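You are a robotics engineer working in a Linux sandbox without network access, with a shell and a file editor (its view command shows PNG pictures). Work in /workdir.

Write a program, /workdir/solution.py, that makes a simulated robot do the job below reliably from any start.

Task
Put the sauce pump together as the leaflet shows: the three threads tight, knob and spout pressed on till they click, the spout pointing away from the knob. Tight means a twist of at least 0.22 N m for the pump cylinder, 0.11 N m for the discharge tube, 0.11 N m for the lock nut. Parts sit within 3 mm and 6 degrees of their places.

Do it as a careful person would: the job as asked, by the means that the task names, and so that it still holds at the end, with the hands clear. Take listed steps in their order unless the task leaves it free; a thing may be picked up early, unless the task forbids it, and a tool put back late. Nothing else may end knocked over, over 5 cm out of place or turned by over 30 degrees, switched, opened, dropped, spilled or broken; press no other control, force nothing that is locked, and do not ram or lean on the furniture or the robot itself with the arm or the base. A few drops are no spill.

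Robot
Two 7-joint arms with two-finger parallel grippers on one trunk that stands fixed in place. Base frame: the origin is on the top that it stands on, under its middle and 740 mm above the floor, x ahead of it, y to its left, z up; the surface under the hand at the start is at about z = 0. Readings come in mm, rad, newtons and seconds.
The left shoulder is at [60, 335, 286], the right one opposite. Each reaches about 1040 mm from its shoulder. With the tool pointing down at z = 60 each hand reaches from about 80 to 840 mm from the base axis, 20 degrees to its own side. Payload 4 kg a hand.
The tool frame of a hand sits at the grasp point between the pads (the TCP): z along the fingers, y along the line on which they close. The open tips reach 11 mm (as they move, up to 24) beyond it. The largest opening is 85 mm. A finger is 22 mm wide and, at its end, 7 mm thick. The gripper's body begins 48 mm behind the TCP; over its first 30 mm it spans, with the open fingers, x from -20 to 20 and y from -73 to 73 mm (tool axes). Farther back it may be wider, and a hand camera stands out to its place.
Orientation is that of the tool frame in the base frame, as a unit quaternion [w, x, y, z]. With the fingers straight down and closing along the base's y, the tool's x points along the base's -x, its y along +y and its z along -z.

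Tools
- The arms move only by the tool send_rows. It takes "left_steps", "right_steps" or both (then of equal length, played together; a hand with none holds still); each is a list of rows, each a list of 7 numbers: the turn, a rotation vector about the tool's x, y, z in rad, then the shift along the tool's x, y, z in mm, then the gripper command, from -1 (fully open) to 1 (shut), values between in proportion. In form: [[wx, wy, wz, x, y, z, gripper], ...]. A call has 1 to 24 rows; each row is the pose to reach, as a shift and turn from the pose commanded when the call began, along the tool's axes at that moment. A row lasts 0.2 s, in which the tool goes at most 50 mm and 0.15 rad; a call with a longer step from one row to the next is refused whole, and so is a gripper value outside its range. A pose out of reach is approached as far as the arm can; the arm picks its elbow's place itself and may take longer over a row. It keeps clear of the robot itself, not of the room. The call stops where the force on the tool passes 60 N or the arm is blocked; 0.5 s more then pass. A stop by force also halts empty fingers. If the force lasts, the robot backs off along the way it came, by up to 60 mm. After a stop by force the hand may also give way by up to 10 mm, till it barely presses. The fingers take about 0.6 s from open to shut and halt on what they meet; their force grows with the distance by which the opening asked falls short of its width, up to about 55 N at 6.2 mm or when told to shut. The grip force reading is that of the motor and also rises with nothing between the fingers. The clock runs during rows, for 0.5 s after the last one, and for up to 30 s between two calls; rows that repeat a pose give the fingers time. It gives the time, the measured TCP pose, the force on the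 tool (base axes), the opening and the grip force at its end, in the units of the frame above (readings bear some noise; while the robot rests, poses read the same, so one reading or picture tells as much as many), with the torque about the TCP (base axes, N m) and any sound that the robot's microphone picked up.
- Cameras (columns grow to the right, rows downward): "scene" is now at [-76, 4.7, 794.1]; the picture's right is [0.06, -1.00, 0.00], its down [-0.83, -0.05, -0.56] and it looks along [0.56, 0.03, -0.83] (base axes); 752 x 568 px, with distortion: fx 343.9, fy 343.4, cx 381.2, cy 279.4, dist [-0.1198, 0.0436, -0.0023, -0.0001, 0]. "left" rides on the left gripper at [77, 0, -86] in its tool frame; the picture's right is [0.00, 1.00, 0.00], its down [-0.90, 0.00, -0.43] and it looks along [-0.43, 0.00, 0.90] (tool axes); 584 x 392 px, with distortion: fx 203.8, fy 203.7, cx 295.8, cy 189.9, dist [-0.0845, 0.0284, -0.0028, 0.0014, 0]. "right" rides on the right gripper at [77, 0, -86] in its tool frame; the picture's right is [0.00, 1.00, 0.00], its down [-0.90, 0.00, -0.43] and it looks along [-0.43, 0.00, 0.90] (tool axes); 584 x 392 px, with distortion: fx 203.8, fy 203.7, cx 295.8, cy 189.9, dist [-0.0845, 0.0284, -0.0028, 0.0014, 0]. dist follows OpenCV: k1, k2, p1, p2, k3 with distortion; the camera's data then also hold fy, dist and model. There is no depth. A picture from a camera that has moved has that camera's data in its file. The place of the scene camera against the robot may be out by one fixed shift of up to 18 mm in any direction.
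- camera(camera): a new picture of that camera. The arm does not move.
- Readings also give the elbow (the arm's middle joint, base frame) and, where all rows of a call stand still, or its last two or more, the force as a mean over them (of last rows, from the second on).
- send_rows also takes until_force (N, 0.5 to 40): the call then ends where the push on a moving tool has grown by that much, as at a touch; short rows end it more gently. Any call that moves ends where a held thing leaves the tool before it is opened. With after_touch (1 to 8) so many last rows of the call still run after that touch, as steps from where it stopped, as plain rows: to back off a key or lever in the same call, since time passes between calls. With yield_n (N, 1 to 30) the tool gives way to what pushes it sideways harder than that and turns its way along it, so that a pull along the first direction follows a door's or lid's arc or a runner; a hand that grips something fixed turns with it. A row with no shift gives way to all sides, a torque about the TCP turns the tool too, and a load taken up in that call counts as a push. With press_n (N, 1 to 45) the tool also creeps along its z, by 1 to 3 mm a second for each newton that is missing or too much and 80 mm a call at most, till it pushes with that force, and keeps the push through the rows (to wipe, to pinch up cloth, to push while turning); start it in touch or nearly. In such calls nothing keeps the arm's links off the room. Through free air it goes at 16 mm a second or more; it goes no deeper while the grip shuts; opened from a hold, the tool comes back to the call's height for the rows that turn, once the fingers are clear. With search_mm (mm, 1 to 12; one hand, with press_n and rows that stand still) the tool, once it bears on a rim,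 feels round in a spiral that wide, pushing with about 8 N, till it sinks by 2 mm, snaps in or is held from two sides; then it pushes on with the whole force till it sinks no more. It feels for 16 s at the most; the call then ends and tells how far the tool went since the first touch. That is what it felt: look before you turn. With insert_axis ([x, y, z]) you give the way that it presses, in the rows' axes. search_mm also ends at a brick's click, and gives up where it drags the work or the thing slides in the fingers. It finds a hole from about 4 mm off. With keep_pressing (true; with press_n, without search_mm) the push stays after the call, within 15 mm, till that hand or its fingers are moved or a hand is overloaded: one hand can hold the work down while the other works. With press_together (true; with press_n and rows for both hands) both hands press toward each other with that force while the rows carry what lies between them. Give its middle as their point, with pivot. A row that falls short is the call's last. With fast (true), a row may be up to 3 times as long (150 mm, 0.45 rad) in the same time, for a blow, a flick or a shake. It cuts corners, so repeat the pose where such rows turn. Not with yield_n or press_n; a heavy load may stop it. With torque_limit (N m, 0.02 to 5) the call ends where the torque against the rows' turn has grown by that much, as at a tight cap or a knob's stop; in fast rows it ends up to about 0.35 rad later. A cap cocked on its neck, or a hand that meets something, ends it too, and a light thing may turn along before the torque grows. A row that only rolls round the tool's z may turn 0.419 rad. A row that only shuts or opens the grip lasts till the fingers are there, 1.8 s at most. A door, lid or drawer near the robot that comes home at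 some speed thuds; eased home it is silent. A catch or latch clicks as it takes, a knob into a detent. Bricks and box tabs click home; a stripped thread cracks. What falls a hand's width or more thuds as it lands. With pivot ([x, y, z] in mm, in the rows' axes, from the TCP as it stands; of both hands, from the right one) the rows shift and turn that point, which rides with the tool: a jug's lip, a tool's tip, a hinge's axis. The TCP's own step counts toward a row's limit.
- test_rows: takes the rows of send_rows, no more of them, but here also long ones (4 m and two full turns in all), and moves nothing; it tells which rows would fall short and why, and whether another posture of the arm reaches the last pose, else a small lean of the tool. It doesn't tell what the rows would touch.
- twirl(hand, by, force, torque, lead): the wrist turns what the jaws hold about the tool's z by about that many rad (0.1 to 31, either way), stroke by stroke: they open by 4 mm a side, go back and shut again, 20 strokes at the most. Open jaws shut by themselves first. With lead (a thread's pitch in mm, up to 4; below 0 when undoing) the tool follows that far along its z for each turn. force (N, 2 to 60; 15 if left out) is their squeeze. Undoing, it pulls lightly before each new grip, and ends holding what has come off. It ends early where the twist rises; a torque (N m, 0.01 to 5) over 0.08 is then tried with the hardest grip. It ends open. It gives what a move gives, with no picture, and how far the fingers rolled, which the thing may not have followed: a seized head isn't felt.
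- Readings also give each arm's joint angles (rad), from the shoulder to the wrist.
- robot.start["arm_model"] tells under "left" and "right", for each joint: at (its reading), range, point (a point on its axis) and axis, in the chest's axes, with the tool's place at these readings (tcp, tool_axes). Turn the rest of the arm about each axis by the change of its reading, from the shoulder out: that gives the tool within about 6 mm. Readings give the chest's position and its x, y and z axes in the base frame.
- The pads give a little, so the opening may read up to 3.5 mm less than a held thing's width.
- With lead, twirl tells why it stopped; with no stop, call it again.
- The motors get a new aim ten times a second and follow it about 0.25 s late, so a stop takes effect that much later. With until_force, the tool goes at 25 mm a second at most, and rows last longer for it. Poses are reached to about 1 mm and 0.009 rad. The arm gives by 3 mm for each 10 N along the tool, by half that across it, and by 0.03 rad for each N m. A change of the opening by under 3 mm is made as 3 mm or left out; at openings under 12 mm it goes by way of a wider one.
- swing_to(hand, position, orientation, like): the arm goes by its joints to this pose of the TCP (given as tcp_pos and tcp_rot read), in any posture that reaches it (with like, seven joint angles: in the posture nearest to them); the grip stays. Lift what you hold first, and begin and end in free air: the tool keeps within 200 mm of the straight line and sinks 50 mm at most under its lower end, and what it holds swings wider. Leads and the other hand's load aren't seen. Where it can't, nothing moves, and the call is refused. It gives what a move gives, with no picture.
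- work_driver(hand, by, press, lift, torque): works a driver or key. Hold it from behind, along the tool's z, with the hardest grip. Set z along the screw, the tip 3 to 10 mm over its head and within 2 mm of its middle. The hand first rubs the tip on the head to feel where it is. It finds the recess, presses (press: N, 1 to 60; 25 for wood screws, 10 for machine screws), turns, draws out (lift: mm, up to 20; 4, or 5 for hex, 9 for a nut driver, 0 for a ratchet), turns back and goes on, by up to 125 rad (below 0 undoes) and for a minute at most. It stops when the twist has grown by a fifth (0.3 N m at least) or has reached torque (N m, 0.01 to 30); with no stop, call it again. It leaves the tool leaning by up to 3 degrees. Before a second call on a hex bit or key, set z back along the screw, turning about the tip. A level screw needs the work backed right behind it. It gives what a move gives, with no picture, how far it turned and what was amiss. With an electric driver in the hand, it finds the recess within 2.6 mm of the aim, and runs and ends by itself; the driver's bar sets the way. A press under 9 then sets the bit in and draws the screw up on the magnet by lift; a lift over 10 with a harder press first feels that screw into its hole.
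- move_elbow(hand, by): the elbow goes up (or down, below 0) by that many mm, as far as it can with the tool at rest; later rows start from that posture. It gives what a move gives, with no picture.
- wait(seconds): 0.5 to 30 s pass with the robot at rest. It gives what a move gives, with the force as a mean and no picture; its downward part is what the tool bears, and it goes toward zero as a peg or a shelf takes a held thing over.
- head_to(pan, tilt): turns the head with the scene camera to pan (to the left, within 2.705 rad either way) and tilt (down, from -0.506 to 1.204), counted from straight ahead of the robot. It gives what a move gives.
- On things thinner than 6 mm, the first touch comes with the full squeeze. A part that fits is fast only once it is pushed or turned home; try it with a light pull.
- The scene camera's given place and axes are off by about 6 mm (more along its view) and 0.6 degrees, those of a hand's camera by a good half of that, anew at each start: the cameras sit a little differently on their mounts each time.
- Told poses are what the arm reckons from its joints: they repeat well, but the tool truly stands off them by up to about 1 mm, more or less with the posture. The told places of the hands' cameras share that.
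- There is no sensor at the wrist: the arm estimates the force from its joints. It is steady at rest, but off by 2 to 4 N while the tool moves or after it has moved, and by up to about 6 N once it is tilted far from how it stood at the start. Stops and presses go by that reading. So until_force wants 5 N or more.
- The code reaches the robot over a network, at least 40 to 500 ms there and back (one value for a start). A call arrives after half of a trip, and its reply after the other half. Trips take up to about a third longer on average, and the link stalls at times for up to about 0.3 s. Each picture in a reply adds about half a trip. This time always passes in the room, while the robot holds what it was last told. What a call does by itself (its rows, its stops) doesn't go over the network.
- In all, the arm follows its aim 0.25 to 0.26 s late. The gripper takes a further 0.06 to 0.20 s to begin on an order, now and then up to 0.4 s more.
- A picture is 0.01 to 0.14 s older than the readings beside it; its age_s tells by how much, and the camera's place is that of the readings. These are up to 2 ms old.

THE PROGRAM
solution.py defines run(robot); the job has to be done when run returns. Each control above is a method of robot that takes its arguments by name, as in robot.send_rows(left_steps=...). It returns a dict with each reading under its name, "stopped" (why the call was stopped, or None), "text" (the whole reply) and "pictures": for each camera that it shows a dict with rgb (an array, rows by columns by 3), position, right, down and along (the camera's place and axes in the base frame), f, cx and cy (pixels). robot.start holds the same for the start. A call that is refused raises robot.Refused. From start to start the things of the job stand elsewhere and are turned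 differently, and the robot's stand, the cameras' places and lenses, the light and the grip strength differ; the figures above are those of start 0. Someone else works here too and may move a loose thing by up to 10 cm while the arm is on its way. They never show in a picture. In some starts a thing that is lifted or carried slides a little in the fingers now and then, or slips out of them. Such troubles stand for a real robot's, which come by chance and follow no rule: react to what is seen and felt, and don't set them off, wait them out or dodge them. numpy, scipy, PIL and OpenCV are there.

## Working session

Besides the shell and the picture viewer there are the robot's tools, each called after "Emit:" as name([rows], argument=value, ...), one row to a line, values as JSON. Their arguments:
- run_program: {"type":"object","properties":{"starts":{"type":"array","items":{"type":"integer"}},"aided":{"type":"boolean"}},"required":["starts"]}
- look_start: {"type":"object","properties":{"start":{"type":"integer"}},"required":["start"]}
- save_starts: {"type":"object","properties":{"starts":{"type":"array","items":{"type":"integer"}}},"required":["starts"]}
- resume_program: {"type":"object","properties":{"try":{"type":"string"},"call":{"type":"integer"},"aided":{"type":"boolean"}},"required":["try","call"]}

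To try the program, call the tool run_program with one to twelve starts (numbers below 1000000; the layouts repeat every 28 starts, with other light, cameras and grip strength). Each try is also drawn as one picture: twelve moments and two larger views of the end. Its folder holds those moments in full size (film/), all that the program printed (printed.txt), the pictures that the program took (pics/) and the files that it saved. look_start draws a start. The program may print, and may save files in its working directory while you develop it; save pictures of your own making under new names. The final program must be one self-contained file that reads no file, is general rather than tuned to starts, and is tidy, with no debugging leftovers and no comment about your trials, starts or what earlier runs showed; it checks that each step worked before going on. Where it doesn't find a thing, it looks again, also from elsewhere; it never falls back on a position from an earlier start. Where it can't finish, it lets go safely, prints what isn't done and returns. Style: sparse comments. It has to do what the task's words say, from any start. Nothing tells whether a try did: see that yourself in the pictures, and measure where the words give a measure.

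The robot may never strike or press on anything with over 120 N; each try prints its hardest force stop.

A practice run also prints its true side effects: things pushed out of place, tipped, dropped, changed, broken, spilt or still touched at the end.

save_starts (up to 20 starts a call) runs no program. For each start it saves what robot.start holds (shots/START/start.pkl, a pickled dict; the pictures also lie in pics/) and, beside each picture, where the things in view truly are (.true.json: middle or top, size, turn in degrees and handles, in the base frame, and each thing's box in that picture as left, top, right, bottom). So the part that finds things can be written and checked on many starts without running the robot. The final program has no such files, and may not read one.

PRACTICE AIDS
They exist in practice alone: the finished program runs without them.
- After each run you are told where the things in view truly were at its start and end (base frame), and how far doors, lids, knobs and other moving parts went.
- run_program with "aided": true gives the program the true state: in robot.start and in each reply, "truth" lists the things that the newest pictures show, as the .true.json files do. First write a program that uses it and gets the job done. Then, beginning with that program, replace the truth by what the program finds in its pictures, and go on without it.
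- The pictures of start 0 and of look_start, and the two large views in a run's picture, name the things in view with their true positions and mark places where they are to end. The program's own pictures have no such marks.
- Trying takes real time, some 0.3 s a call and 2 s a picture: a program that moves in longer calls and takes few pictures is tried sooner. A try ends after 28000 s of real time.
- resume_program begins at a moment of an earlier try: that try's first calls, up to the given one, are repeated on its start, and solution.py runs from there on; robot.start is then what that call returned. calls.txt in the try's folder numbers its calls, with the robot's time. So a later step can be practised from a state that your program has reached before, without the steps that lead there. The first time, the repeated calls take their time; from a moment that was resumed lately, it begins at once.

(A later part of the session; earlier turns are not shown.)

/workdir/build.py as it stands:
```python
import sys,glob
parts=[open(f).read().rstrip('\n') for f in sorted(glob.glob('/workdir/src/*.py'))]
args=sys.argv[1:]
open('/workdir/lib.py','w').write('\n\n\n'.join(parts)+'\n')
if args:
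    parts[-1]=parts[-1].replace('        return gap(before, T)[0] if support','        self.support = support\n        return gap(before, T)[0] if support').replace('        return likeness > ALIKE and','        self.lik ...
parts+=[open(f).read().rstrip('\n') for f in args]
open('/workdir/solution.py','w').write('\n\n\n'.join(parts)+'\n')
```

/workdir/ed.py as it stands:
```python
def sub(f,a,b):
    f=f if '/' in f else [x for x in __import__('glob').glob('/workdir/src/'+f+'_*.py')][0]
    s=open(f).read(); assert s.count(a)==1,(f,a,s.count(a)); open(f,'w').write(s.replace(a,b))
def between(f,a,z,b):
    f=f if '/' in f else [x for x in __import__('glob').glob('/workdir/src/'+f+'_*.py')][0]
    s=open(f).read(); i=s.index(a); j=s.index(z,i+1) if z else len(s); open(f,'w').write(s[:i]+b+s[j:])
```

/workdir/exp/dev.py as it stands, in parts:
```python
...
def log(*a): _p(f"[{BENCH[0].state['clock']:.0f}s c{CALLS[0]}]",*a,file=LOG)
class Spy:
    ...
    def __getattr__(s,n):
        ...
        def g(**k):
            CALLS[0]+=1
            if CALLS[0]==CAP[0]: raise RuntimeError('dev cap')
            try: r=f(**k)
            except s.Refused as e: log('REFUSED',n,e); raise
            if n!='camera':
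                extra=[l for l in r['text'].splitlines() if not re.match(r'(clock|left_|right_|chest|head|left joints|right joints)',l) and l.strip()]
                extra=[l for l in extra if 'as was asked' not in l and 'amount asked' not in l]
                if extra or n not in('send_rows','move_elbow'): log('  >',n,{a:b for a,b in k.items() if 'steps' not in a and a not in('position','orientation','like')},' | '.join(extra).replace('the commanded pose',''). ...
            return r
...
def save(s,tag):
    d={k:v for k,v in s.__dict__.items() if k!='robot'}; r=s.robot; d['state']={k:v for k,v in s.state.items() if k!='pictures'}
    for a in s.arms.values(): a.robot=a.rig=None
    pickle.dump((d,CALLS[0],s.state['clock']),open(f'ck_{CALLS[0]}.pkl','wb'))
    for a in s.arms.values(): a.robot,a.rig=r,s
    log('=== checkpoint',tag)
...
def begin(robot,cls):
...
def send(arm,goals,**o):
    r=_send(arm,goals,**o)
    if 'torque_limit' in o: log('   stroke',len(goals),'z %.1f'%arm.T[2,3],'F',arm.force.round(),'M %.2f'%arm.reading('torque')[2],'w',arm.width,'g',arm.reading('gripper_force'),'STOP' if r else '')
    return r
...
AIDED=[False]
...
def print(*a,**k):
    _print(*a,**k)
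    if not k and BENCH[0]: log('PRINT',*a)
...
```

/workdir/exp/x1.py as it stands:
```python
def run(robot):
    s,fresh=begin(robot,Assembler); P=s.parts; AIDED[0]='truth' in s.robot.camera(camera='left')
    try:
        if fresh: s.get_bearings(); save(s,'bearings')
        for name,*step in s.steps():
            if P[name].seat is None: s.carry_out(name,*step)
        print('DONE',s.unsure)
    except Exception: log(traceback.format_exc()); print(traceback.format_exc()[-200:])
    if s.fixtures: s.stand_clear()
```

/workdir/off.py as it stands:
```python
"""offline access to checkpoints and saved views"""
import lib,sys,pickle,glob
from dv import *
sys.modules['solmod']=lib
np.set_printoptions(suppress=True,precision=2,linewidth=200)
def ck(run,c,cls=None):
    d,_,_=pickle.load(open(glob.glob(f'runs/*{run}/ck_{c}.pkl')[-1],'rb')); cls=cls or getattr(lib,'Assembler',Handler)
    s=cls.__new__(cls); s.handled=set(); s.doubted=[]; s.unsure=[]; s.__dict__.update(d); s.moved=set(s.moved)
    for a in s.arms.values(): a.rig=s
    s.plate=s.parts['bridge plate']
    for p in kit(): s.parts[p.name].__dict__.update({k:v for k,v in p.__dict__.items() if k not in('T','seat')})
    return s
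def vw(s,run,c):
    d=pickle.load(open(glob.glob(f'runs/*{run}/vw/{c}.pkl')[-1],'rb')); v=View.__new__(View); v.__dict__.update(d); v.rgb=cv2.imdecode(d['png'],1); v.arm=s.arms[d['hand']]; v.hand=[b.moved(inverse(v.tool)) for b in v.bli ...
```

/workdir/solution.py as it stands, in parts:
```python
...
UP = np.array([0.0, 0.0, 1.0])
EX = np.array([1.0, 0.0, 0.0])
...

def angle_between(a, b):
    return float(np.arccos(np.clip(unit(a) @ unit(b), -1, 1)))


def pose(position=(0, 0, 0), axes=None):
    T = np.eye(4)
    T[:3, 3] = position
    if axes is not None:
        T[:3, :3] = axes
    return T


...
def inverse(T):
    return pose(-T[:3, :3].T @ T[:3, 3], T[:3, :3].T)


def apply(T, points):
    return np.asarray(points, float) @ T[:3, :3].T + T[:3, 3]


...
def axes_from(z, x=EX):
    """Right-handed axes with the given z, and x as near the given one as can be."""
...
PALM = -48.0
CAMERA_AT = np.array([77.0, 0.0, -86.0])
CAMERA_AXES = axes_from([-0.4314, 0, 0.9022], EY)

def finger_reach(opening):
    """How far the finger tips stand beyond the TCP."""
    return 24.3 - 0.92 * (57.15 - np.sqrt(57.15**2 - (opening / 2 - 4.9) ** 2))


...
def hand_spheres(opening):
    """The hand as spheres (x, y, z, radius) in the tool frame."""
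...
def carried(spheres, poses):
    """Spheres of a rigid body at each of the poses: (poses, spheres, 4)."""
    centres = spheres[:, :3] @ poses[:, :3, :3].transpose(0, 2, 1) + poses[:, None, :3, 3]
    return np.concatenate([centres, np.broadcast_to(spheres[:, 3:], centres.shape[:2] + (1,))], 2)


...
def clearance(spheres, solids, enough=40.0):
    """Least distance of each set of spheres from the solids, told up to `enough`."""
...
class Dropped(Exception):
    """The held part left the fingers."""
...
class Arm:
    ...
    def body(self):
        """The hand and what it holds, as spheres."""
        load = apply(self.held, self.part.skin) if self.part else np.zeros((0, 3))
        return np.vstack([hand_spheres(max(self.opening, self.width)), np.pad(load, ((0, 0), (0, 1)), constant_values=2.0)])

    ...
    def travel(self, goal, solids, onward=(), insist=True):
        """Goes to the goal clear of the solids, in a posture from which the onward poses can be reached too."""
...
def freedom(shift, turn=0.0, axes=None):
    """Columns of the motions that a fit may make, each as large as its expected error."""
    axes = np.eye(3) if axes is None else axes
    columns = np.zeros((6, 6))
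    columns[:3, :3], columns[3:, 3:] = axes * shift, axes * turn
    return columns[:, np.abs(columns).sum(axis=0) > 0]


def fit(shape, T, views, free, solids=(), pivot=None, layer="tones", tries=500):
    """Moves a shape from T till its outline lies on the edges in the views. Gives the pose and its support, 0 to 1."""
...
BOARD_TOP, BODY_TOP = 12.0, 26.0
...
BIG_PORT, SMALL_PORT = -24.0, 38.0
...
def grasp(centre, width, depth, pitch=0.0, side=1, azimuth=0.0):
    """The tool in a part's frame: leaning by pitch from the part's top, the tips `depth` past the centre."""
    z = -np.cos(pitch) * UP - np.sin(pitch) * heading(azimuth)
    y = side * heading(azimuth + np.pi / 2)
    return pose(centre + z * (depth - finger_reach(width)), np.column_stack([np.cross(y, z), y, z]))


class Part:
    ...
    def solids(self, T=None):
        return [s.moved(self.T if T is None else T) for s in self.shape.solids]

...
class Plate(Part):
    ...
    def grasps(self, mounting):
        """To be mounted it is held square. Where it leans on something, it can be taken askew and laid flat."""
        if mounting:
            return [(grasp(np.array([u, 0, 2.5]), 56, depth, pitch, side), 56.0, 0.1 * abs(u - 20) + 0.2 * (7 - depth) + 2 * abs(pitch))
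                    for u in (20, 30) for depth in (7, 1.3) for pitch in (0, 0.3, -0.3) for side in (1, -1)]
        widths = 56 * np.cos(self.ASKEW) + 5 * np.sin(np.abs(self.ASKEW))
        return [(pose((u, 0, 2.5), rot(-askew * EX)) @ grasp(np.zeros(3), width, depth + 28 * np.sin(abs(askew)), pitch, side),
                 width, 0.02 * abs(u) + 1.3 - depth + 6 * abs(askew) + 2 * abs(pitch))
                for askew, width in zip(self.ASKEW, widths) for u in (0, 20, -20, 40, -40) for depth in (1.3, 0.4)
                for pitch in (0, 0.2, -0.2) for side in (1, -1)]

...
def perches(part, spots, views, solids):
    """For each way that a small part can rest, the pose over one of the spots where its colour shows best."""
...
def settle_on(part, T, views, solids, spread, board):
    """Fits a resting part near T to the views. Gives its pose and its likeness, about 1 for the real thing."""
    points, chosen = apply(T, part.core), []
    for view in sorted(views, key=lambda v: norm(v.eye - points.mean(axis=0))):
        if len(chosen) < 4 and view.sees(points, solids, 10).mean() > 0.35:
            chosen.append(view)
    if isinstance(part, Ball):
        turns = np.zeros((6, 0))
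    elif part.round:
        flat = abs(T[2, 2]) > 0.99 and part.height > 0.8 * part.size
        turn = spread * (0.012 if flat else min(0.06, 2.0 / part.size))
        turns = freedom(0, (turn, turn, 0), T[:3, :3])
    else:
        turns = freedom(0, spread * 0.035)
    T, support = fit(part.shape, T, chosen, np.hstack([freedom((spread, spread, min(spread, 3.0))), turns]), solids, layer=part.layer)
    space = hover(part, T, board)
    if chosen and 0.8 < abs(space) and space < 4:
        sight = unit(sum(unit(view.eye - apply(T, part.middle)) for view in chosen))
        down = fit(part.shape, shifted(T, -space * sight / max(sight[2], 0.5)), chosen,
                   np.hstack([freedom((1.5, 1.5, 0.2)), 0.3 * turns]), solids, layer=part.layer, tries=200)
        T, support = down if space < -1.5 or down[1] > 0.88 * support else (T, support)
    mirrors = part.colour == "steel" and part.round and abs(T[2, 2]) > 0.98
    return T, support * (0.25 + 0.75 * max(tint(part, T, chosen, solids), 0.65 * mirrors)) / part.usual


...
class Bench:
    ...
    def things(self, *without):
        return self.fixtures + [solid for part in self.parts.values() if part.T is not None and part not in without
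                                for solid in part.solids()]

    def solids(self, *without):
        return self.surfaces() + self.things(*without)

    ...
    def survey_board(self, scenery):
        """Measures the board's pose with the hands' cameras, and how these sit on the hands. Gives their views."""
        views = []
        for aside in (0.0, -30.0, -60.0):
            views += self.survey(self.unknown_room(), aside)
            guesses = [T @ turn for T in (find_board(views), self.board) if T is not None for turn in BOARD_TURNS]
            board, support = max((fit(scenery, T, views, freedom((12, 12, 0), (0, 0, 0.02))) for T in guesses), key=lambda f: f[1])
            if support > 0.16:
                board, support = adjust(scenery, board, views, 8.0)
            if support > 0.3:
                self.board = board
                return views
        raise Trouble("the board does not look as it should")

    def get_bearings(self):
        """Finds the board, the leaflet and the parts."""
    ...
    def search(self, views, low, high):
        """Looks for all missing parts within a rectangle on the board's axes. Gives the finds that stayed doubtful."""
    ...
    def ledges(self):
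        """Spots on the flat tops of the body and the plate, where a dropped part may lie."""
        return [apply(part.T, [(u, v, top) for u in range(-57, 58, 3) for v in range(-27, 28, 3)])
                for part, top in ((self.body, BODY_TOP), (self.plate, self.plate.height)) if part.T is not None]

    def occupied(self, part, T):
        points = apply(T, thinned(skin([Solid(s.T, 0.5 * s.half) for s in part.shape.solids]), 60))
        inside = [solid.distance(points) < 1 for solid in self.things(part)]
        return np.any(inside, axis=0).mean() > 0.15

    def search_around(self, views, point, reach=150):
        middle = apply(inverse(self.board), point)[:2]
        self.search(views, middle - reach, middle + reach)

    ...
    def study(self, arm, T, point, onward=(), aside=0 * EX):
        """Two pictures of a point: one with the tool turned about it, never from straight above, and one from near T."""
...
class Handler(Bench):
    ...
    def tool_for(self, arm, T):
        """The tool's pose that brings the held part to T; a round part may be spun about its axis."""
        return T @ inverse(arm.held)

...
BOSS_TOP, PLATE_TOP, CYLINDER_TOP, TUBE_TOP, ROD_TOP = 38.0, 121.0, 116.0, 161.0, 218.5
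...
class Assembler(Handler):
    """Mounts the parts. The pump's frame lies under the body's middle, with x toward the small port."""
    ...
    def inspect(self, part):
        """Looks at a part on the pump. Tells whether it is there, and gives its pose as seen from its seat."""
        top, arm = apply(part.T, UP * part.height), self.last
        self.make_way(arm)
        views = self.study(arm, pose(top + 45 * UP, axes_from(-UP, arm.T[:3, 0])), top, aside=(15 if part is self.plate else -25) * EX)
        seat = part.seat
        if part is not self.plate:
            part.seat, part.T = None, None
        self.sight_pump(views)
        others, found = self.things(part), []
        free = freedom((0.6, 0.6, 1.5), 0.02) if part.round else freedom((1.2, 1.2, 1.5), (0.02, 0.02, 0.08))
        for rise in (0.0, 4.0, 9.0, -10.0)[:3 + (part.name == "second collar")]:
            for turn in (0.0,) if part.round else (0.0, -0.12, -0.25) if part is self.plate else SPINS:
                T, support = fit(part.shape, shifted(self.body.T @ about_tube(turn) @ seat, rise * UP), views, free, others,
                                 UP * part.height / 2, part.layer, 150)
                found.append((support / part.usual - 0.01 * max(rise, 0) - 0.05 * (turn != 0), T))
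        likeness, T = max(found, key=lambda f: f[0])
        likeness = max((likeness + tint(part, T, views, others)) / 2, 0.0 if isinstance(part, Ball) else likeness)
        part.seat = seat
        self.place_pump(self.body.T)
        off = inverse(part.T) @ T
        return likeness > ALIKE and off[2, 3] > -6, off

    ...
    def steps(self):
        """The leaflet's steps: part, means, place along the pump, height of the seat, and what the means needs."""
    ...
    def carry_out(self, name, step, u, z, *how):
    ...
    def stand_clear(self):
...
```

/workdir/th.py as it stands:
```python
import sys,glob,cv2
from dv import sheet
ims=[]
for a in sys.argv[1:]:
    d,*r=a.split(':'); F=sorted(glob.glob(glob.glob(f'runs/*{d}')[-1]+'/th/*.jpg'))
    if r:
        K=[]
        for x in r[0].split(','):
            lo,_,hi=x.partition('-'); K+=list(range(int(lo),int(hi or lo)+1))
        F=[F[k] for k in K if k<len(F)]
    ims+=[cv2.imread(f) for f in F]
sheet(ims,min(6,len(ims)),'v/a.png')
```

```bash
cd /workdir && export OMP_NUM_THREADS=1 OPENBLAS_NUM_THREADS=1 && grep -ln "angle_between\|CAMERA_AT\|CAMERA_AXES" exp/dev.py exp/x1.py off.py dv.py th.py; cat > p4.py <<'E'
from ed import *
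between('a','def angle_between','def pose(','')
between('c','CAMERA_AT =','\n\ndef finger_reach','')
sub('g','''            return [(grasp(np.array([u, 0, 2.5]), 56, depth, pitch, side), 56.0, 0.1 * abs(u - 20) + 0.2 * (7 - depth) + 2 * abs(pitch))
''','''            return [(grasp(np.array([u, 0, 2.5]), 56, depth, pitch, side), 56.0,
                     0.1 * abs(u - 20) + 0.2 * (7 - depth) + 2 * abs(pitch))
''')
sub('h','''    T, support = fit(part.shape, T, chosen, np.hstack([freedom((spread, spread, min(spread, 3.0))), turns]), solids, layer=part.layer)
''','''    free = np.hstack([freedom((spread, spread, min(spread, 3.0))), turns])
    T, support = fit(part.shape, T, chosen, free, solids, layer=part.layer)
''')
sub('i','''            board, support = max((fit(scenery, T, views, freedom((12, 12, 0), (0, 0, 0.02))) for T in guesses), key=lambda f: f[1])
''','''            fits = [fit(scenery, T, views, freedom((12, 12, 0), (0, 0, 0.02))) for T in guesses]
            board, support = max(fits, key=lambda f: f[1])
''')
sub('k','''        views = self.study(arm, pose(top + 45 * UP, axes_from(-UP, arm.T[:3, 0])), top, aside=(15 if part is self.plate else -25) * EX)
''','''        over = pose(top + 45 * UP, axes_from(-UP, arm.T[:3, 0]))
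        views = self.study(arm, over, top, aside=(15 if part is self.plate else -25) * EX)
''')
sub('i','''    def occupied(self, part, T):
''','''    def occupied(self, part, T):
        """Whether no loose part can be there: inside another one, or on the axis of one of the pump's ports."""
        u, v, _ = apply(inverse(self.body.T) @ T, part.middle)
        if min(np.hypot(u - port, v) for port in (BIG_PORT, SMALL_PORT)) < 9:
            return True
''')
E
python3 p4.py && cat > exp/x7.py <<'E'
STAGE={174:('first collar',12,14),176:('washer',8,-13),179:('guide bush',8,12),181:('lock nut',6,-10),182:('seal',8,6),184:('second collar',-48,-10),187:('knob',8,8),188:('spring',8,14)}
def run(robot):
    s,fresh=begin(robot,Assembler); P=s.parts; AIDED[0]='truth' in s.robot.camera(camera='left')
    todo=[STAGE.get(int(os.getcwd().split('start')[-1]))]
    hv=Assembler.hover
    def hover_(s,arm,seat,mouth):
        V=hv(s,arm,seat,mouth)
        if todo[0] and todo[0][0]==arm.part.name:
            name,u,v=todo[0]; todo[0]=None; top=BODY_TOP if s.plate.seat is None else PLATE_TOP
            for h in (8,20,35,50,70,100):
                tool=s.tool_for(arm,s.body.T@pose((u,v,top+h),seat[:3,:3]))
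                if clearance(carried(hand_spheres(arm.gripped+14),tool[None]),s.solids())[0]>2:
                    try: arm.travel(tool,s.solids(),insist=False); break
                    except Trouble: pass
            log('STAGED DROP',name,h); arm.send([arm.aim]); arm.opening=arm.gripped+10; arm.send([arm.aim]*2); raise Dropped('staged drop')
        return V
    Assembler.hover=hover_
    try:
        if fresh: s.get_bearings(); save(s,'bearings')
        for name,*step in s.steps():
            if P[name].seat is None: s.carry_out(name,*step)
        print('DONE',s.unsure)
    except Exception: log(traceback.format_exc()); print(traceback.format_exc()[-200:])
    if s.fixtures: s.stand_clear()
E
sed -i "s/and 'amount asked' not in l\]/and 'amount asked' not in l and not l.startswith('stops so far')]/" exp/dev.py
python3 build.py exp/dev.py exp/x7.py && python3 -c "import ast;ast.parse(open('solution.py').read())" && cat > b5.py <<'E'
from off import *
import time,re
run='062_start140'
L=open('runs/'+run+'/log.txt').read()
for tag,name in (('first collar','first collar'),('washer','washer'),('guide bush','guide bush'),('seal','seal'),('knob','knob'),('lock nut','lock nut')):
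    c=int(re.search(r'c(\d+)\] === checkpoint '+tag,L)[1]); s=ck(run,c); V=[vw(s,run,c-2),vw(s,run,c)] if glob.glob(f'runs/{run}/vw/{c-2}.pkl') else [vw(s,run,c)]
    p=s.parts[name]; p.seat=p.T=None; s.handled.add(name); t=time.process_time()
    n=[len(perches(p,sp,V,s.things())) for sp in s.ledges()]
    s.search_around(V,s.body.T[:3,3]); print(name,n,p.T is None or apply(inverse(s.body.T),p.centre),'%.1fs'%(time.process_time()-t))
E
python3 b5.py; cp -r src src_bak_063
```

```text
first collar [0, 8] True 4.4s
washer [0, 0] True 1.2s
guide bush [10, 10] [ 31.35 -20.86  50.96] 5.5s
seal [1, 0] True 1.3s
knob [0, 10] [49.57 37.36 30.24] 5.9s
lock nut [9, 9] [-28.49 -33.64  26.6 ] 4.3s
```

```bash
cd /workdir && export OMP_NUM_THREADS=1 OPENBLAS_NUM_THREADS=1 && sed -i 's/s.handled.add(name); //' b5.py && python3 b5.py
```

```text
first collar [0, 8] True 1.6s
washer [0, 0] True 1.3s
guide bush [10, 10] True 7.1s
seal [1, 0] True 1.0s
knob [0, 10] [49.57 37.36 30.24] 4.2s
lock nut [9, 9] [-28.49 -33.64  26.6 ] 2.6s
```

Emit:
run_program(starts=[174,176,179,181,182,184,187,188,189,190,193,194])

```text
start 174: the program ran to its end; ended at 2705 s after 1531 calls; force stops 0; side effects: none; picture: runs/063_start174/film.png
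truly, at the start (base frame, mm): large valve ball middle [444.0, -40.0, 20.0], turned -108.0 degrees; cylinder seal middle [580.0, -99.0, 23.0], turned 135.0 degrees; plunger middle [571.0, -202.0, 96.0], turned 80.0 degrees; bridge plate middle [364.0, 159.0, 24.0], turned 135.0 degrees; guide bush middle [465.0, -253.0, 20.0], turned 132.0 degrees; gauging collar middle [681.0, -179.0, 22.0], turned 135.0 degrees; gauging collar middle [635.0, -225.0, 22.0], turned 135.0 degrees; return spring middle [492.0, -327.0, 21.0], turned -63.0 degrees; spring washer middle [445.0, 36.0, 24.0], turned 135.0 degrees; pump cylinder middle [737.0, -133.0, 31.0], turned 46.0 degrees; discharge tube middle [508.0, -4.0, 25.0], turned 138.0 degrees; lock nut middle [432.0, -191.0, 18.0], turned -25.0 degrees; pump knob middle [340.0, -20.0, 28.0], turned 71.0 degrees; pump spout middle [302.0, 32.0, 21.0], turned -178.0 degrees; pump drying board middle [445.0, -49.0, 13.0], turned 135.0 degrees; pump body middle [414.0, -81.0, 25.0], turned 135.0 degrees
truly, at the end (base frame, mm): cylinder seal middle [431.0, -103.0, 28.0], turned 108.0 degrees; plunger middle [432.0, -103.0, 134.0], turned 93.0 degrees; bridge plate middle [420.0, -83.0, 119.0], turned 125.0 degrees; guide bush middle [432.0, -102.0, 124.0], turned 105.0 degrees; gauging collar middle [433.0, -102.0, 146.0], turned -173.0 degrees; gauging collar middle [432.0, -103.0, 136.0], turned -147.0 degrees; return spring middle [432.0, -102.0, 176.0], turned 99.0 degrees; spring washer middle [432.0, -103.0, 203.0], turned 152.0 degrees; pump cylinder middle [432.0, -103.0, 73.0], turned -98.0 degrees; discharge tube middle [397.0, -52.0, 94.0], turned -96.0 degrees; lock nut middle [397.0, -52.0, 127.0], turned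 91.0 degrees; pump knob middle [432.0, -103.0, 224.0], turned -97.0 degrees; pump spout middle [380.0, -29.0, 171.0], turned 127.0 degrees; sauce pump leaflet middle [263.0, -278.0, 133.0], turned 139.0 degrees
cylinder: the cylinder slipped from the fingers
guide bush: the guide bush would not go down to its seat
first collar: staged drop
spout: the spout slipped from the fingers
DONE []

start 176: the program ran to its end; ended at 2045 s after 1094 calls; force stops 0; side effects: none; picture: runs/063_start176/film.png
truly, at the start (base frame, mm): large valve ball middle [386.0, 27.0, 20.0], turned 72.0 degrees; small valve ball middle [681.0, -65.0, 19.0], turned 141.0 degrees; cylinder seal middle [651.0, -28.0, 23.0], turned 135.0 degrees; plunger middle [610.0, -267.0, 96.0], turned 67.0 degrees; bridge plate middle [435.0, 230.0, 24.0], turned 135.0 degrees; guide bush middle [642.0, 41.0, 20.0], turned -141.0 degrees; gauging collar middle [752.0, -108.0, 22.0], turned 135.0 degrees; gauging collar middle [706.0, -154.0, 22.0], turned 135.0 degrees; return spring middle [358.0, -1.0, 37.0], turned 37.0 degrees; spring washer middle [516.0, 106.0, 24.0], turned 135.0 degrees; pump cylinder middle [772.0, -51.0, 33.0], turned -140.0 degrees; discharge tube middle [487.0, -130.0, 23.0], turned -84.0 degrees; lock nut middle [385.0, 156.0, 18.0], turned -30.0 degrees; pump knob middle [274.0, 277.0, 16.0], turned -16.0 degrees; pump spout middle [553.0, 14.0, 21.0], turned 164.0 degrees; sauce pump leaflet middle [318.0, -220.0, 133.0], turned 140.0 degrees
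truly, at the end (base frame, mm): cylinder seal middle [505.0, -29.0, 28.0], turned 146.0 degrees; plunger middle [505.0, -30.0, 134.0], turned 110.0 degrees; bridge plate middle [489.0, -13.0, 119.0], turned 133.0 degrees; guide bush middle [505.0, -30.0, 124.0], turned -144.0 degrees; gauging collar middle [505.0, -30.0, 146.0], turned 109.0 degrees; gauging collar middle [505.0, -30.0, 136.0], turned 175.0 degrees; return spring middle [506.0, -30.0, 176.0], turned 20.0 degrees; spring washer middle [505.0, -30.0, 203.0], turned -92.0 degrees; pump cylinder middle [505.0, -30.0, 73.0], turned 83.0 degrees; discharge tube middle [463.0, 16.0, 94.0], turned -59.0 degrees; lock nut middle [463.0, 16.0, 127.0], turned -64.0 degrees; pump knob middle [505.0, -30.0, 224.0], turned 146.0 degrees; pump spout middle [444.0, 36.0, 171.0], turned 133.0 degrees; sauce pump leaflet middle [318.0, -220.0, 133.0], turned 140.0 degrees
washer: staged drop
DONE []

start 179: the program ran to its end; ended at 2029 s after 1178 calls; force stops 0; side effects: none; picture: runs/063_start179/film.png
truly, at the start (base frame, mm): large valve ball middle [810.0, -97.0, 20.0], turned 72.0 degrees; small valve ball middle [460.0, -89.0, 19.0], turned 151.0 degrees; cylinder seal middle [671.0, -28.0, 23.0], turned 135.0 degrees; plunger middle [707.0, -200.0, 96.0], turned -23.0 degrees; bridge plate middle [455.0, 230.0, 24.0], turned 135.0 degrees; guide bush middle [562.0, -182.0, 20.0], turned 95.0 degrees; gauging collar middle [772.0, -108.0, 22.0], turned 135.0 degrees; gauging collar middle [726.0, -154.0, 22.0], turned 135.0 degrees; return spring middle [603.0, -131.0, 37.0], turned -29.0 degrees; spring washer middle [536.0, 106.0, 24.0], turned 135.0 degrees;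 pump cylinder middle [505.0, -118.0, 32.0], turned 112.0 degrees; discharge tube middle [414.0, 49.0, 25.0], turned -14.0 degrees; lock nut middle [350.0, 20.0, 18.0], turned -80.0 degrees; pump knob middle [645.0, 96.0, 28.0], turned 64.0 degrees; pump spout middle [238.0, 106.0, 15.0], turned 123.0 degrees; sauce pump leaflet middle [304.0, -224.0, 133.0], turned 126.0 degrees
truly, at the end (base frame, mm): large valve ball middle [507.0, 12.0, 34.0], turned 26.0 degrees; cylinder seal middle [519.0, -29.0, 28.0], turned 174.0 degrees; plunger middle [519.0, -29.0, 134.0], turned -12.0 degrees; bridge plate middle [506.0, -11.0, 119.0], turned 130.0 degrees; guide bush middle [519.0, -29.0, 128.0], turned 92.0 degrees; gauging collar middle [772.0, -108.0, 22.0], turned 135.0 degrees; gauging collar middle [726.0, -154.0, 22.0], turned 135.0 degrees; return spring middle [603.0, -131.0, 37.0], turned -29.0 degrees; spring washer middle [537.0, 107.0, 24.0], turned 135.0 degrees; pump cylinder middle [520.0, -29.0, 73.0], turned 50.0 degrees; discharge tube middle [480.0, 18.0, 94.0], turned -85.0 degrees; lock nut middle [480.0, 18.0, 127.0], turned -163.0 degrees; pump knob middle [646.0, 97.0, 28.0], turned 64.0 degrees; pump spout middle [238.0, 107.0, 15.0], turned 123.0 degrees; sauce pump leaflet middle [304.0, -224.0, 133.0], turned 126.0 degrees
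white ball: the white ball slipped from the fingers
white ball: the white ball is not to be found
guide bush: staged drop
guide bush: the guide bush would not go down to its seat
guide bush: the guide bush would not go down to its seat
guide bush: the guide bush would not go down to its seat
guide bush: the guide bush would not go down to its seat
guide bush: the guide bush would not go down to its seat
guide bush: the guide bush would not go down to its seat
guide bush: the guide bush would not go down to its seat
  try: r=f(s,*a,**k)
           ~^^^^^^^^^^
  File "solution.py", line 2400, in carry_out
    raise Trouble(f"the {name} could not be mounted")
<run_path>.Trouble: the guide bush could not be mounted

start 181: the program ran to its end; ended at 2375 s after 1153 calls; force stops 0; side effects: none; picture: runs/063_start181/film.png
truly, at the start (base frame, mm): large valve ball middle [612.0, 122.0, 20.0], turned -28.0 degrees; small valve ball middle [527.0, 164.0, 19.0], turned 15.0 degrees; cylinder seal middle [651.0, -28.0, 23.0], turned 135.0 degrees; plunger middle [548.0, -354.0, 11.0], turned -48.0 degrees; bridge plate middle [435.0, 230.0, 24.0], turned 135.0 degrees; guide bush middle [494.0, -147.0, 20.0], turned 92.0 degrees; gauging collar middle [752.0, -108.0, 22.0], turned 135.0 degrees; gauging collar middle [706.0, -154.0, 22.0], turned 135.0 degrees; return spring middle [515.0, 46.0, 37.0], turned 45.0 degrees; spring washer middle [516.0, 106.0, 24.0], turned 135.0 degrees; pump cylinder middle [442.0, -71.0, 32.0], turned 144.0 degrees; discharge tube middle [236.0, 125.0, 23.0], turned -177.0 degrees; lock nut middle [383.0, -40.0, 18.0], turned -21.0 degrees; pump knob middle [382.0, 89.0, 28.0], turned 88.0 degrees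; pump spout middle [346.0, 23.0, 19.0], turned 50.0 degrees; sauce pump leaflet middle [258.0, -163.0, 133.0], turned 139.0 degrees
truly, at the end (base frame, mm): cylinder seal middle [504.0, -34.0, 28.0], turned 82.0 degrees; plunger middle [505.0, -33.0, 134.0], turned 151.0 degrees; bridge plate middle [489.0, -16.0, 119.0], turned 129.0 degrees; guide bush middle [504.0, -33.0, 124.0], turned 98.0 degrees; gauging collar middle [505.0, -33.0, 146.0], turned 180.0 degrees; gauging collar middle [504.0, -33.0, 136.0], turned 126.0 degrees; return spring middle [506.0, -32.0, 176.0], turned 58.0 degrees; spring washer middle [505.0, -33.0, 203.0], turned 148.0 degrees; pump cylinder middle [504.0, -34.0, 73.0], turned -22.0 degrees; discharge tube middle [465.0, 15.0, 94.0], turned -129.0 degrees; lock nut middle [465.0, 15.0, 127.0], turned -24.0 degrees; pump knob middle [505.0, -33.0, 224.0], turned 59.0 degrees; pump spout middle [448.0, 36.0, 171.0], turned 129.0 degrees
lock nut: staged drop
DONE []

start 182: the program ran to its end; ended at 2808 s after 1563 calls; force stops 0; side effects: none; picture: runs/063_start182/film.png
truly, at the start (base frame, mm): large valve ball middle [658.0, 30.0, 20.0], turned 15.0 degrees; cylinder seal middle [686.0, -63.0, 23.0], turned 135.0 degrees; plunger middle [599.0, -34.0, 96.0], turned -137.0 degrees; bridge plate middle [470.0, 195.0, 24.0], turned 135.0 degrees; guide bush middle [794.0, -88.0, 20.0], turned -81.0 degrees; gauging collar middle [787.0, -143.0, 22.0], turned 135.0 degrees; gauging collar middle [741.0, -189.0, 22.0], turned 135.0 degrees; return spring middle [855.0, -76.0, 8.0], turned 139.0 degrees; spring washer middle [552.0, 71.0, 24.0], turned 135.0 degrees; pump cylinder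 middle [612.0, 102.0, 32.0], turned -100.0 degrees; discharge tube middle [311.0, 131.0, 25.0], turned 132.0 degrees; lock nut middle [539.0, -209.0, 14.0], turned -32.0 degrees; pump knob middle [392.0, 127.0, 28.0], turned -130.0 degrees; pump spout middle [458.0, -102.0, 20.0], turned 19.0 degrees; sauce pump leaflet middle [295.0, -194.0, 133.0], turned 132.0 degrees; pump body middle [520.0, -46.0, 25.0], turned 135.0 degrees
truly, at the end (base frame, mm): cylinder seal middle [532.0, -65.0, 28.0], turned 145.0 degrees; plunger middle [532.0, -65.0, 134.0], turned -171.0 degrees; bridge plate middle [519.0, -46.0, 119.0], turned 123.0 degrees; guide bush middle [532.0, -65.0, 124.0], turned -116.0 degrees; gauging collar middle [532.0, -64.0, 146.0], turned -170.0 degrees; gauging collar middle [532.0, -65.0, 136.0], turned 172.0 degrees; return spring middle [531.0, -65.0, 176.0], turned -11.0 degrees; spring washer middle [532.0, -65.0, 203.0], turned 168.0 degrees; pump cylinder middle [532.0, -65.0, 73.0], turned -100.0 degrees; discharge tube middle [498.0, -14.0, 94.0], turned -90.0 degrees; lock nut middle [498.0, -14.0, 127.0], turned -139.0 degrees; pump knob middle [532.0, -65.0, 224.0], turned -140.0 degrees; pump spout middle [482.0, 10.0, 171.0], turned 124.0 degrees
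seal: staged drop
seal: the fingers missed the seal
seal: the fingers missed the seal
seal: the seal is no longer between the fingers
seal: the seal is no longer between the fingers
seal: the seal is not on the pump
seal: the seal is no longer between the fingers
DONE []

start 184: the program ran to its end; ended at 2656 s after 1342 calls; force stops 0; side effects: none; picture: runs/063_start184/film.png
truly, at the start (base frame, mm): large valve ball middle [560.0, -169.0, 20.0], turned -177.0 degrees; cylinder seal middle [686.0, -63.0, 23.0], turned 135.0 degrees; plunger middle [646.0, 43.0, 96.0], turned 11.0 degrees; bridge plate middle [470.0, 195.0, 24.0], turned 135.0 degrees; guide bush middle [802.0, -207.0, 13.0], turned -138.0 degrees; gauging collar middle [787.0, -143.0, 22.0], turned 135.0 degrees; gauging collar middle [741.0, -189.0, 22.0], turned 135.0 degrees; return spring middle [414.0, -66.0, 37.0], turned 48.0 degrees; spring washer middle [552.0, 71.0, 24.0], turned 135.0 degrees; pump cylinder middle [506.0, -134.0, 33.0], turned 45.0 degrees; discharge tube middle [386.0, 112.0, 25.0], turned 71.0 degrees; lock nut middle [318.0, 1.0, 13.0], turned 128.0 degrees; pump knob middle [317.0, 155.0, 28.0], turned 111.0 degrees; pump spout middle [531.0, 108.0, 21.0], turned 62.0 degrees; sauce pump leaflet middle [361.0, -244.0, 133.0], turned 138.0 degrees; pump body middle [520.0, -46.0, 25.0], turned 135.0 degrees
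truly, at the end (base frame, mm): cylinder seal middle [538.0, -61.0, 28.0], turned 47.0 degrees; plunger middle [540.0, -61.0, 134.0], turned -22.0 degrees; bridge plate middle [526.0, -42.0, 119.0], turned 124.0 degrees; guide bush middle [540.0, -61.0, 124.0], turned -88.0 degrees; gauging collar middle [539.0, -61.0, 146.0], turned 149.0 degrees; gauging collar middle [539.0, -60.0, 136.0], turned 120.0 degrees; return spring middle [539.0, -59.0, 176.0], turned 53.0 degrees; spring washer middle [539.0, -60.0, 203.0], turned 146.0 degrees; pump cylinder middle [539.0, -61.0, 73.0], turned 110.0 degrees; discharge tube middle [504.0, -10.0, 94.0], turned -67.0 degrees; lock nut middle [504.0, -10.0, 127.0], turned -150.0 degrees; pump knob middle [540.0, -61.0, 224.0], turned 88.0 degrees; pump spout middle [488.0, 13.0, 171.0], turned 127.0 degrees; sauce pump leaflet middle [361.0, -244.0, 133.0], turned 138.0 degrees
seal: the seal is no longer between the fingers
second collar: staged drop
second collar: the second collar is not on the pump
DONE []

start 187: the program ran to its end; ended at 2413 s after 1120 calls; force stops 0; side effects: none; picture: runs/063_start187/film.png
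truly, at the start (base frame, mm): large valve ball middle [507.0, -101.0, 20.0], turned -151.0 degrees; small valve ball middle [378.0, 42.0, 19.0], turned -21.0 degrees; cylinder seal middle [651.0, -28.0, 23.0], turned 135.0 degrees; plunger middle [709.0, 17.0, 96.0], turned -70.0 degrees; bridge plate middle [435.0, 230.0, 24.0], turned 135.0 degrees; guide bush middle [673.0, -253.0, 13.0], turned 63.0 degrees; gauging collar middle [752.0, -108.0, 22.0], turned 135.0 degrees; gauging collar middle [706.0, -154.0, 22.0], turned 135.0 degrees; return spring middle [676.0, -198.0, 37.0], turned -8.0 degrees; spring washer middle [516.0, 106.0, 24.0], turned 135.0 degrees; pump cylinder middle [598.0, -102.0, 33.0], turned 104.0 degrees; discharge tube middle [639.0, 101.0, 23.0], turned 112.0 degrees; lock nut middle [399.0, 81.0, 18.0], turned -5.0 degrees; pump knob middle [368.0, 182.0, 28.0], turned 144.0 degrees; pump spout middle [308.0, 61.0, 20.0], turned 40.0 degrees; pump body middle [484.0, -10.0, 25.0], turned 135.0 degrees
truly, at the end (base frame, mm): cylinder seal middle [501.0, -27.0, 28.0], turned -95.0 degrees; plunger middle [501.0, -27.0, 134.0], turned -8.0 degrees; bridge plate middle [485.0, -9.0, 119.0], turned 131.0 degrees; guide bush middle [501.0, -27.0, 124.0], turned 151.0 degrees; gauging collar middle [501.0, -27.0, 146.0], turned 106.0 degrees; gauging collar middle [501.0, -27.0, 136.0], turned 148.0 degrees; return spring middle [500.0, -27.0, 176.0], turned 17.0 degrees; spring washer middle [501.0, -27.0, 203.0], turned 109.0 degrees; pump cylinder middle [502.0, -27.0, 73.0], turned 154.0 degrees; discharge tube middle [461.0, 20.0, 94.0], turned 123.0 degrees; lock nut middle [461.0, 20.0, 127.0], turned -61.0 degrees;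 pump knob middle [501.0, -27.0, 224.0], turned 112.0 degrees; pump spout middle [443.0, 41.0, 171.0], turned 130.0 degrees
knob: staged drop
DONE []

start 188: the program ran to its end; ended at 2179 s after 1261 calls; force stops 0; side effects: none; picture: runs/063_start188/film.png
truly, at the start (base frame, mm): large valve ball middle [626.0, 54.0, 20.0], turned -12.0 degrees; small valve ball middle [431.0, -49.0, 19.0], turned -132.0 degrees; cylinder seal middle [651.0, -28.0, 23.0], turned 135.0 degrees; plunger middle [609.0, -71.0, 96.0], turned -154.0 degrees; bridge plate middle [435.0, 230.0, 24.0], turned 135.0 degrees; guide bush middle [529.0, -202.0, 13.0], turned 62.0 degrees; gauging collar middle [752.0, -108.0, 22.0], turned 135.0 degrees; gauging collar middle [706.0, -154.0, 22.0], turned 135.0 degrees; return spring middle [351.0, 4.0, 37.0], turned 16.0 degrees; spring washer middle [516.0, 106.0, 24.0], turned 135.0 degrees; pump cylinder middle [773.0, -51.0, 33.0], turned -104.0 degrees; discharge tube middle [268.0, 90.0, 23.0], turned -104.0 degrees; lock nut middle [297.0, 22.0, 13.0], turned -42.0 degrees; pump knob middle [329.0, 237.0, 28.0], turned -159.0 degrees; pump spout middle [371.0, 131.0, 21.0], turned 135.0 degrees; sauce pump leaflet middle [361.0, -254.0, 133.0], turned 130.0 degrees
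truly, at the end (base frame, mm): cylinder seal middle [506.0, -28.0, 28.0], turned 87.0 degrees; plunger middle [505.0, -28.0, 134.0], turned -125.0 degrees; bridge plate middle [488.0, -10.0, 119.0], turned 134.0 degrees; guide bush middle [505.0, -28.0, 124.0], turned -57.0 degrees; gauging collar middle [504.0, -27.0, 146.0], turned 106.0 degrees; gauging collar middle [504.0, -27.0, 136.0], turned 134.0 degrees; return spring middle [504.0, -28.0, 176.0], turned 5.0 degrees; spring washer middle [505.0, -28.0, 203.0], turned 159.0 degrees; pump cylinder middle [505.0, -28.0, 73.0], turned -119.0 degrees; discharge tube middle [462.0, 17.0, 94.0], turned -104.0 degrees; lock nut middle [462.0, 17.0, 127.0], turned -151.0 degrees; pump knob middle [505.0, -28.0, 224.0], turned 145.0 degrees; pump spout middle [443.0, 37.0, 171.0], turned 133.0 degrees; sauce pump leaflet middle [361.0, -254.0, 133.0], turned 130.0 degrees
plunger: the plunger slipped from the fingers
lock nut: the lock nut slipped from the fingers
spring: staged drop
knob: the knob slipped from the fingers
DONE []

start 189: the program ran to its end; ended at 1848 s after 1023 calls; force stops 0; side effects: none; picture: runs/063_start189/film.png
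truly, at the start (base frame, mm): large valve ball middle [583.0, -248.0, 20.0], turned -168.0 degrees; small valve ball middle [620.0, -190.0, 19.0], turned 58.0 degrees; cylinder seal middle [580.0, -28.0, 23.0], turned 135.0 degrees; plunger middle [471.0, -188.0, 96.0], turned 61.0 degrees; bridge plate middle [364.0, 230.0, 24.0], turned 135.0 degrees; guide bush middle [730.0, -81.0, 20.0], turned -168.0 degrees; gauging collar middle [681.0, -108.0, 22.0], turned 135.0 degrees; gauging collar middle [635.0, -154.0, 22.0], turned 135.0 degrees; return spring middle [422.0, 168.0, 37.0], turned 17.0 degrees; spring washer middle [445.0, 106.0, 24.0], turned 135.0 degrees; pump cylinder middle [309.0, -16.0, 33.0], turned 17.0 degrees; discharge tube middle [476.0, 182.0, 23.0], turned 75.0 degrees; lock nut middle [184.0, 96.0, 18.0], turned -40.0 degrees; pump knob middle [233.0, 203.0, 28.0], turned 89.0 degrees; pump spout middle [537.0, 118.0, 18.0], turned -60.0 degrees; pump drying board middle [445.0, 21.0, 13.0], turned 135.0 degrees
truly, at the end (base frame, mm): cylinder seal middle [434.0, -30.0, 28.0], turned 52.0 degrees; plunger middle [434.0, -30.0, 134.0], turned -17.0 degrees; bridge plate middle [420.0, -11.0, 119.0], turned 128.0 degrees; guide bush middle [434.0, -30.0, 124.0], turned -129.0 degrees; gauging collar middle [434.0, -30.0, 146.0], turned 124.0 degrees; gauging collar middle [434.0, -30.0, 136.0], turned 178.0 degrees; return spring middle [435.0, -31.0, 176.0], turned -27.0 degrees; spring washer middle [434.0, -30.0, 203.0], turned 102.0 degrees; pump cylinder middle [434.0, -30.0, 73.0], turned 106.0 degrees; discharge tube middle [396.0, 19.0, 94.0], turned 116.0 degrees; lock nut middle [396.0, 19.0, 127.0], turned -56.0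 degrees; pump knob middle [434.0, -30.0, 224.0], turned 37.0 degrees; pump spout middle [379.0, 42.0, 171.0], turned 127.0 degrees
white ball: the white ball slipped from the fingers
DONE []

start 190: the program ran to its end; ended at 2017 s after 1157 calls; force stops 0; side effects: none; picture: runs/063_start190/film.png
truly, at the start (base frame, mm): large valve ball middle [540.0, 40.0, 20.0], turned 113.0 degrees; small valve ball middle [498.0, 118.0, 19.0], turned -158.0 degrees; cylinder seal middle [615.0, -63.0, 23.0], turned 135.0 degrees; plunger middle [488.0, -213.0, 96.0], turned 98.0 degrees; bridge plate middle [399.0, 195.0, 24.0], turned 135.0 degrees; guide bush middle [566.0, -107.0, 20.0], turned -134.0 degrees; gauging collar middle [716.0, -143.0, 22.0], turned 135.0 degrees; gauging collar middle [670.0, -189.0, 22.0], turned 135.0 degrees; return spring middle [796.0, -121.0, 25.0], turned 63.0 degrees; spring washer middle [481.0, 71.0, 24.0], turned 135.0 degrees; pump cylinder middle [622.0, -276.0, 32.0], turned 81.0 degrees; discharge tube middle [331.0, -16.0, 23.0], turned 144.0 degrees; lock nut middle [453.0, -153.0, 18.0], turned 24.0 degrees; pump knob middle [287.0, 33.0, 28.0], turned -23.0 degrees; pump spout middle [178.0, 95.0, 13.0], turned -55.0 degrees; sauce pump leaflet middle [239.0, -226.0, 133.0], turned 128.0 degrees
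truly, at the end (base frame, mm): cylinder seal middle [468.0, -61.0, 28.0], turned 178.0 degrees; plunger middle [468.0, -60.0, 134.0], turned 119.0 degrees; bridge plate middle [452.0, -42.0, 119.0], turned 134.0 degrees; guide bush middle [468.0, -59.0, 124.0], turned -136.0 degrees; gauging collar middle [468.0, -60.0, 146.0], turned 108.0 degrees; gauging collar middle [468.0, -59.0, 136.0], turned 152.0 degrees; return spring middle [468.0, -60.0, 176.0], turned 106.0 degrees; spring washer middle [468.0, -59.0, 203.0], turned 157.0 degrees; pump cylinder middle [468.0, -61.0, 73.0], turned -38.0 degrees; discharge tube middle [425.0, -15.0, 94.0], turned -59.0 degrees; lock nut middle [425.0, -15.0, 127.0], turned 83.0 degrees; pump knob middle [468.0, -60.0, 224.0], turned -23.0 degrees; pump spout middle [406.0, 5.0, 171.0], turned 134.0 degrees
DONE []

start 193: the program ran to its end; ended at 1894 s after 1035 calls; force stops 0; side effects: none; picture: runs/063_start193/film.png
truly, at the start (base frame, mm): large valve ball middle [620.0, -50.0, 20.0], turned 147.0 degrees; small valve ball middle [426.0, -71.0, 19.0], turned 50.0 degrees; cylinder seal middle [686.0, -63.0, 23.0], turned 135.0 degrees; plunger middle [710.0, 20.0, 96.0], turned -75.0 degrees; bridge plate middle [470.0, 195.0, 24.0], turned 135.0 degrees; guide bush middle [723.0, -235.0, 20.0], turned -59.0 degrees; gauging collar middle [787.0, -143.0, 22.0], turned 135.0 degrees; gauging collar middle [741.0, -189.0, 22.0], turned 135.0 degrees; return spring middle [625.0, 108.0, 37.0], turned 27.0 degrees; spring washer middle [552.0, 71.0, 24.0], turned 135.0 degrees; pump cylinder middle [476.0, -118.0, 32.0], turned 120.0 degrees; discharge tube middle [424.0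, 41.0, 25.0], turned -161.0 degrees; lock nut middle [574.0, 171.0, 14.0], turned -159.0 degrees; pump knob middle [620.0, 41.0, 28.0], turned -86.0 degrees; pump spout middle [343.0, 131.0, 21.0], turned -59.0 degrees; sauce pump leaflet middle [421.0, -307.0, 133.0], turned 140.0 degrees
truly, at the end (base frame, mm): cylinder seal middle [538.0, -64.0, 28.0], turned 144.0 degrees; plunger middle [538.0, -65.0, 134.0], turned -36.0 degrees; bridge plate middle [523.0, -46.0, 119.0], turned 130.0 degrees; guide bush middle [538.0, -64.0, 124.0], turned -38.0 degrees; gauging collar middle [538.0, -65.0, 146.0], turned 104.0 degrees; gauging collar middle [538.0, -64.0, 136.0], turned 124.0 degrees; return spring middle [538.0, -65.0, 176.0], turned 17.0 degrees; spring washer middle [538.0, -65.0, 203.0], turned 152.0 degrees; pump cylinder middle [537.0, -64.0, 73.0], turned 112.0 degrees; discharge tube middle [498.0, -17.0, 94.0], turned 141.0 degrees; lock nut middle [498.0, -17.0, 127.0], turned -164.0 degrees; pump knob middle [538.0, -65.0, 224.0], turned -113.0 degrees; pump spout middle [480.0, 5.0, 171.0], turned 130.0 degrees; sauce pump leaflet middle [421.0, -307.0, 133.0], turned 140.0 degrees
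DONE []

start 194: the program ran to its end; ended at 2506 s after 1192 calls; force stops 0; side effects: none; picture: runs/063_start194/film.png
truly, at the start (base frame, mm): large valve ball middle [579.0, -285.0, 20.0], turned 11.0 degrees; small valve ball middle [628.0, 48.0, 19.0], turned -137.0 degrees; cylinder seal middle [671.0, -99.0, 23.0], turned 135.0 degrees; plunger middle [640.0, -13.0, 96.0], turned 120.0 degrees; bridge plate middle [455.0, 159.0, 24.0], turned 135.0 degrees; guide bush middle [762.0, -82.0, 20.0], turned -6.0 degrees; gauging collar middle [772.0, -179.0, 22.0], turned 135.0 degrees; gauging collar middle [726.0, -225.0, 22.0], turned 135.0 degrees; return spring middle [627.0, -164.0, 37.0], turned 99.0 degrees; spring washer middle [536.0, 36.0, 24.0], turned 135.0 degrees; pump cylinder middle [571.0, 93.0, 33.0], turned -161.0 degrees; discharge tube middle [281.0, -25.0, 13.0], turned -179.0 degrees; lock nut middle [331.0, 105.0, 18.0], turned 54.0 degrees; pump knob middle [275.0, 35.0, 28.0], turned -25.0 degrees; pump spout middle [463.0, -179.0, 16.0], turned 95.0 degrees; sauce pump leaflet middle [232.0, -210.0, 133.0], turned 138.0 degrees
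truly, at the end (base frame, mm): cylinder seal middle [523.0, -98.0, 28.0], turned 112.0 degrees; plunger middle [523.0, -99.0, 134.0], turned 112.0 degrees; bridge plate middle [508.0, -80.0, 119.0], turned 126.0 degrees; guide bush middle [522.0, -99.0, 124.0], turned -15.0 degrees; gauging collar middle [522.0, -99.0, 146.0], turned -158.0 degrees; gauging collar middle [522.0, -99.0, 136.0], turned -173.0 degrees; return spring middle [524.0, -100.0, 176.0], turned 105.0 degrees; spring washer middle [523.0, -99.0, 203.0], turned 137.0 degrees; pump cylinder middle [522.0, -99.0, 73.0], turned -89.0 degrees; discharge tube middle [485.0, -50.0, 94.0], turned -54.0 degrees; lock nut middle [485.0, -50.0, 127.0], turned 14.0 degrees; pump knob middle [523.0, -99.0, 224.0], turned -34.0 degrees; pump spout middle [468.0, -28.0, 171.0], turned 128.0 degrees
DONE []
```

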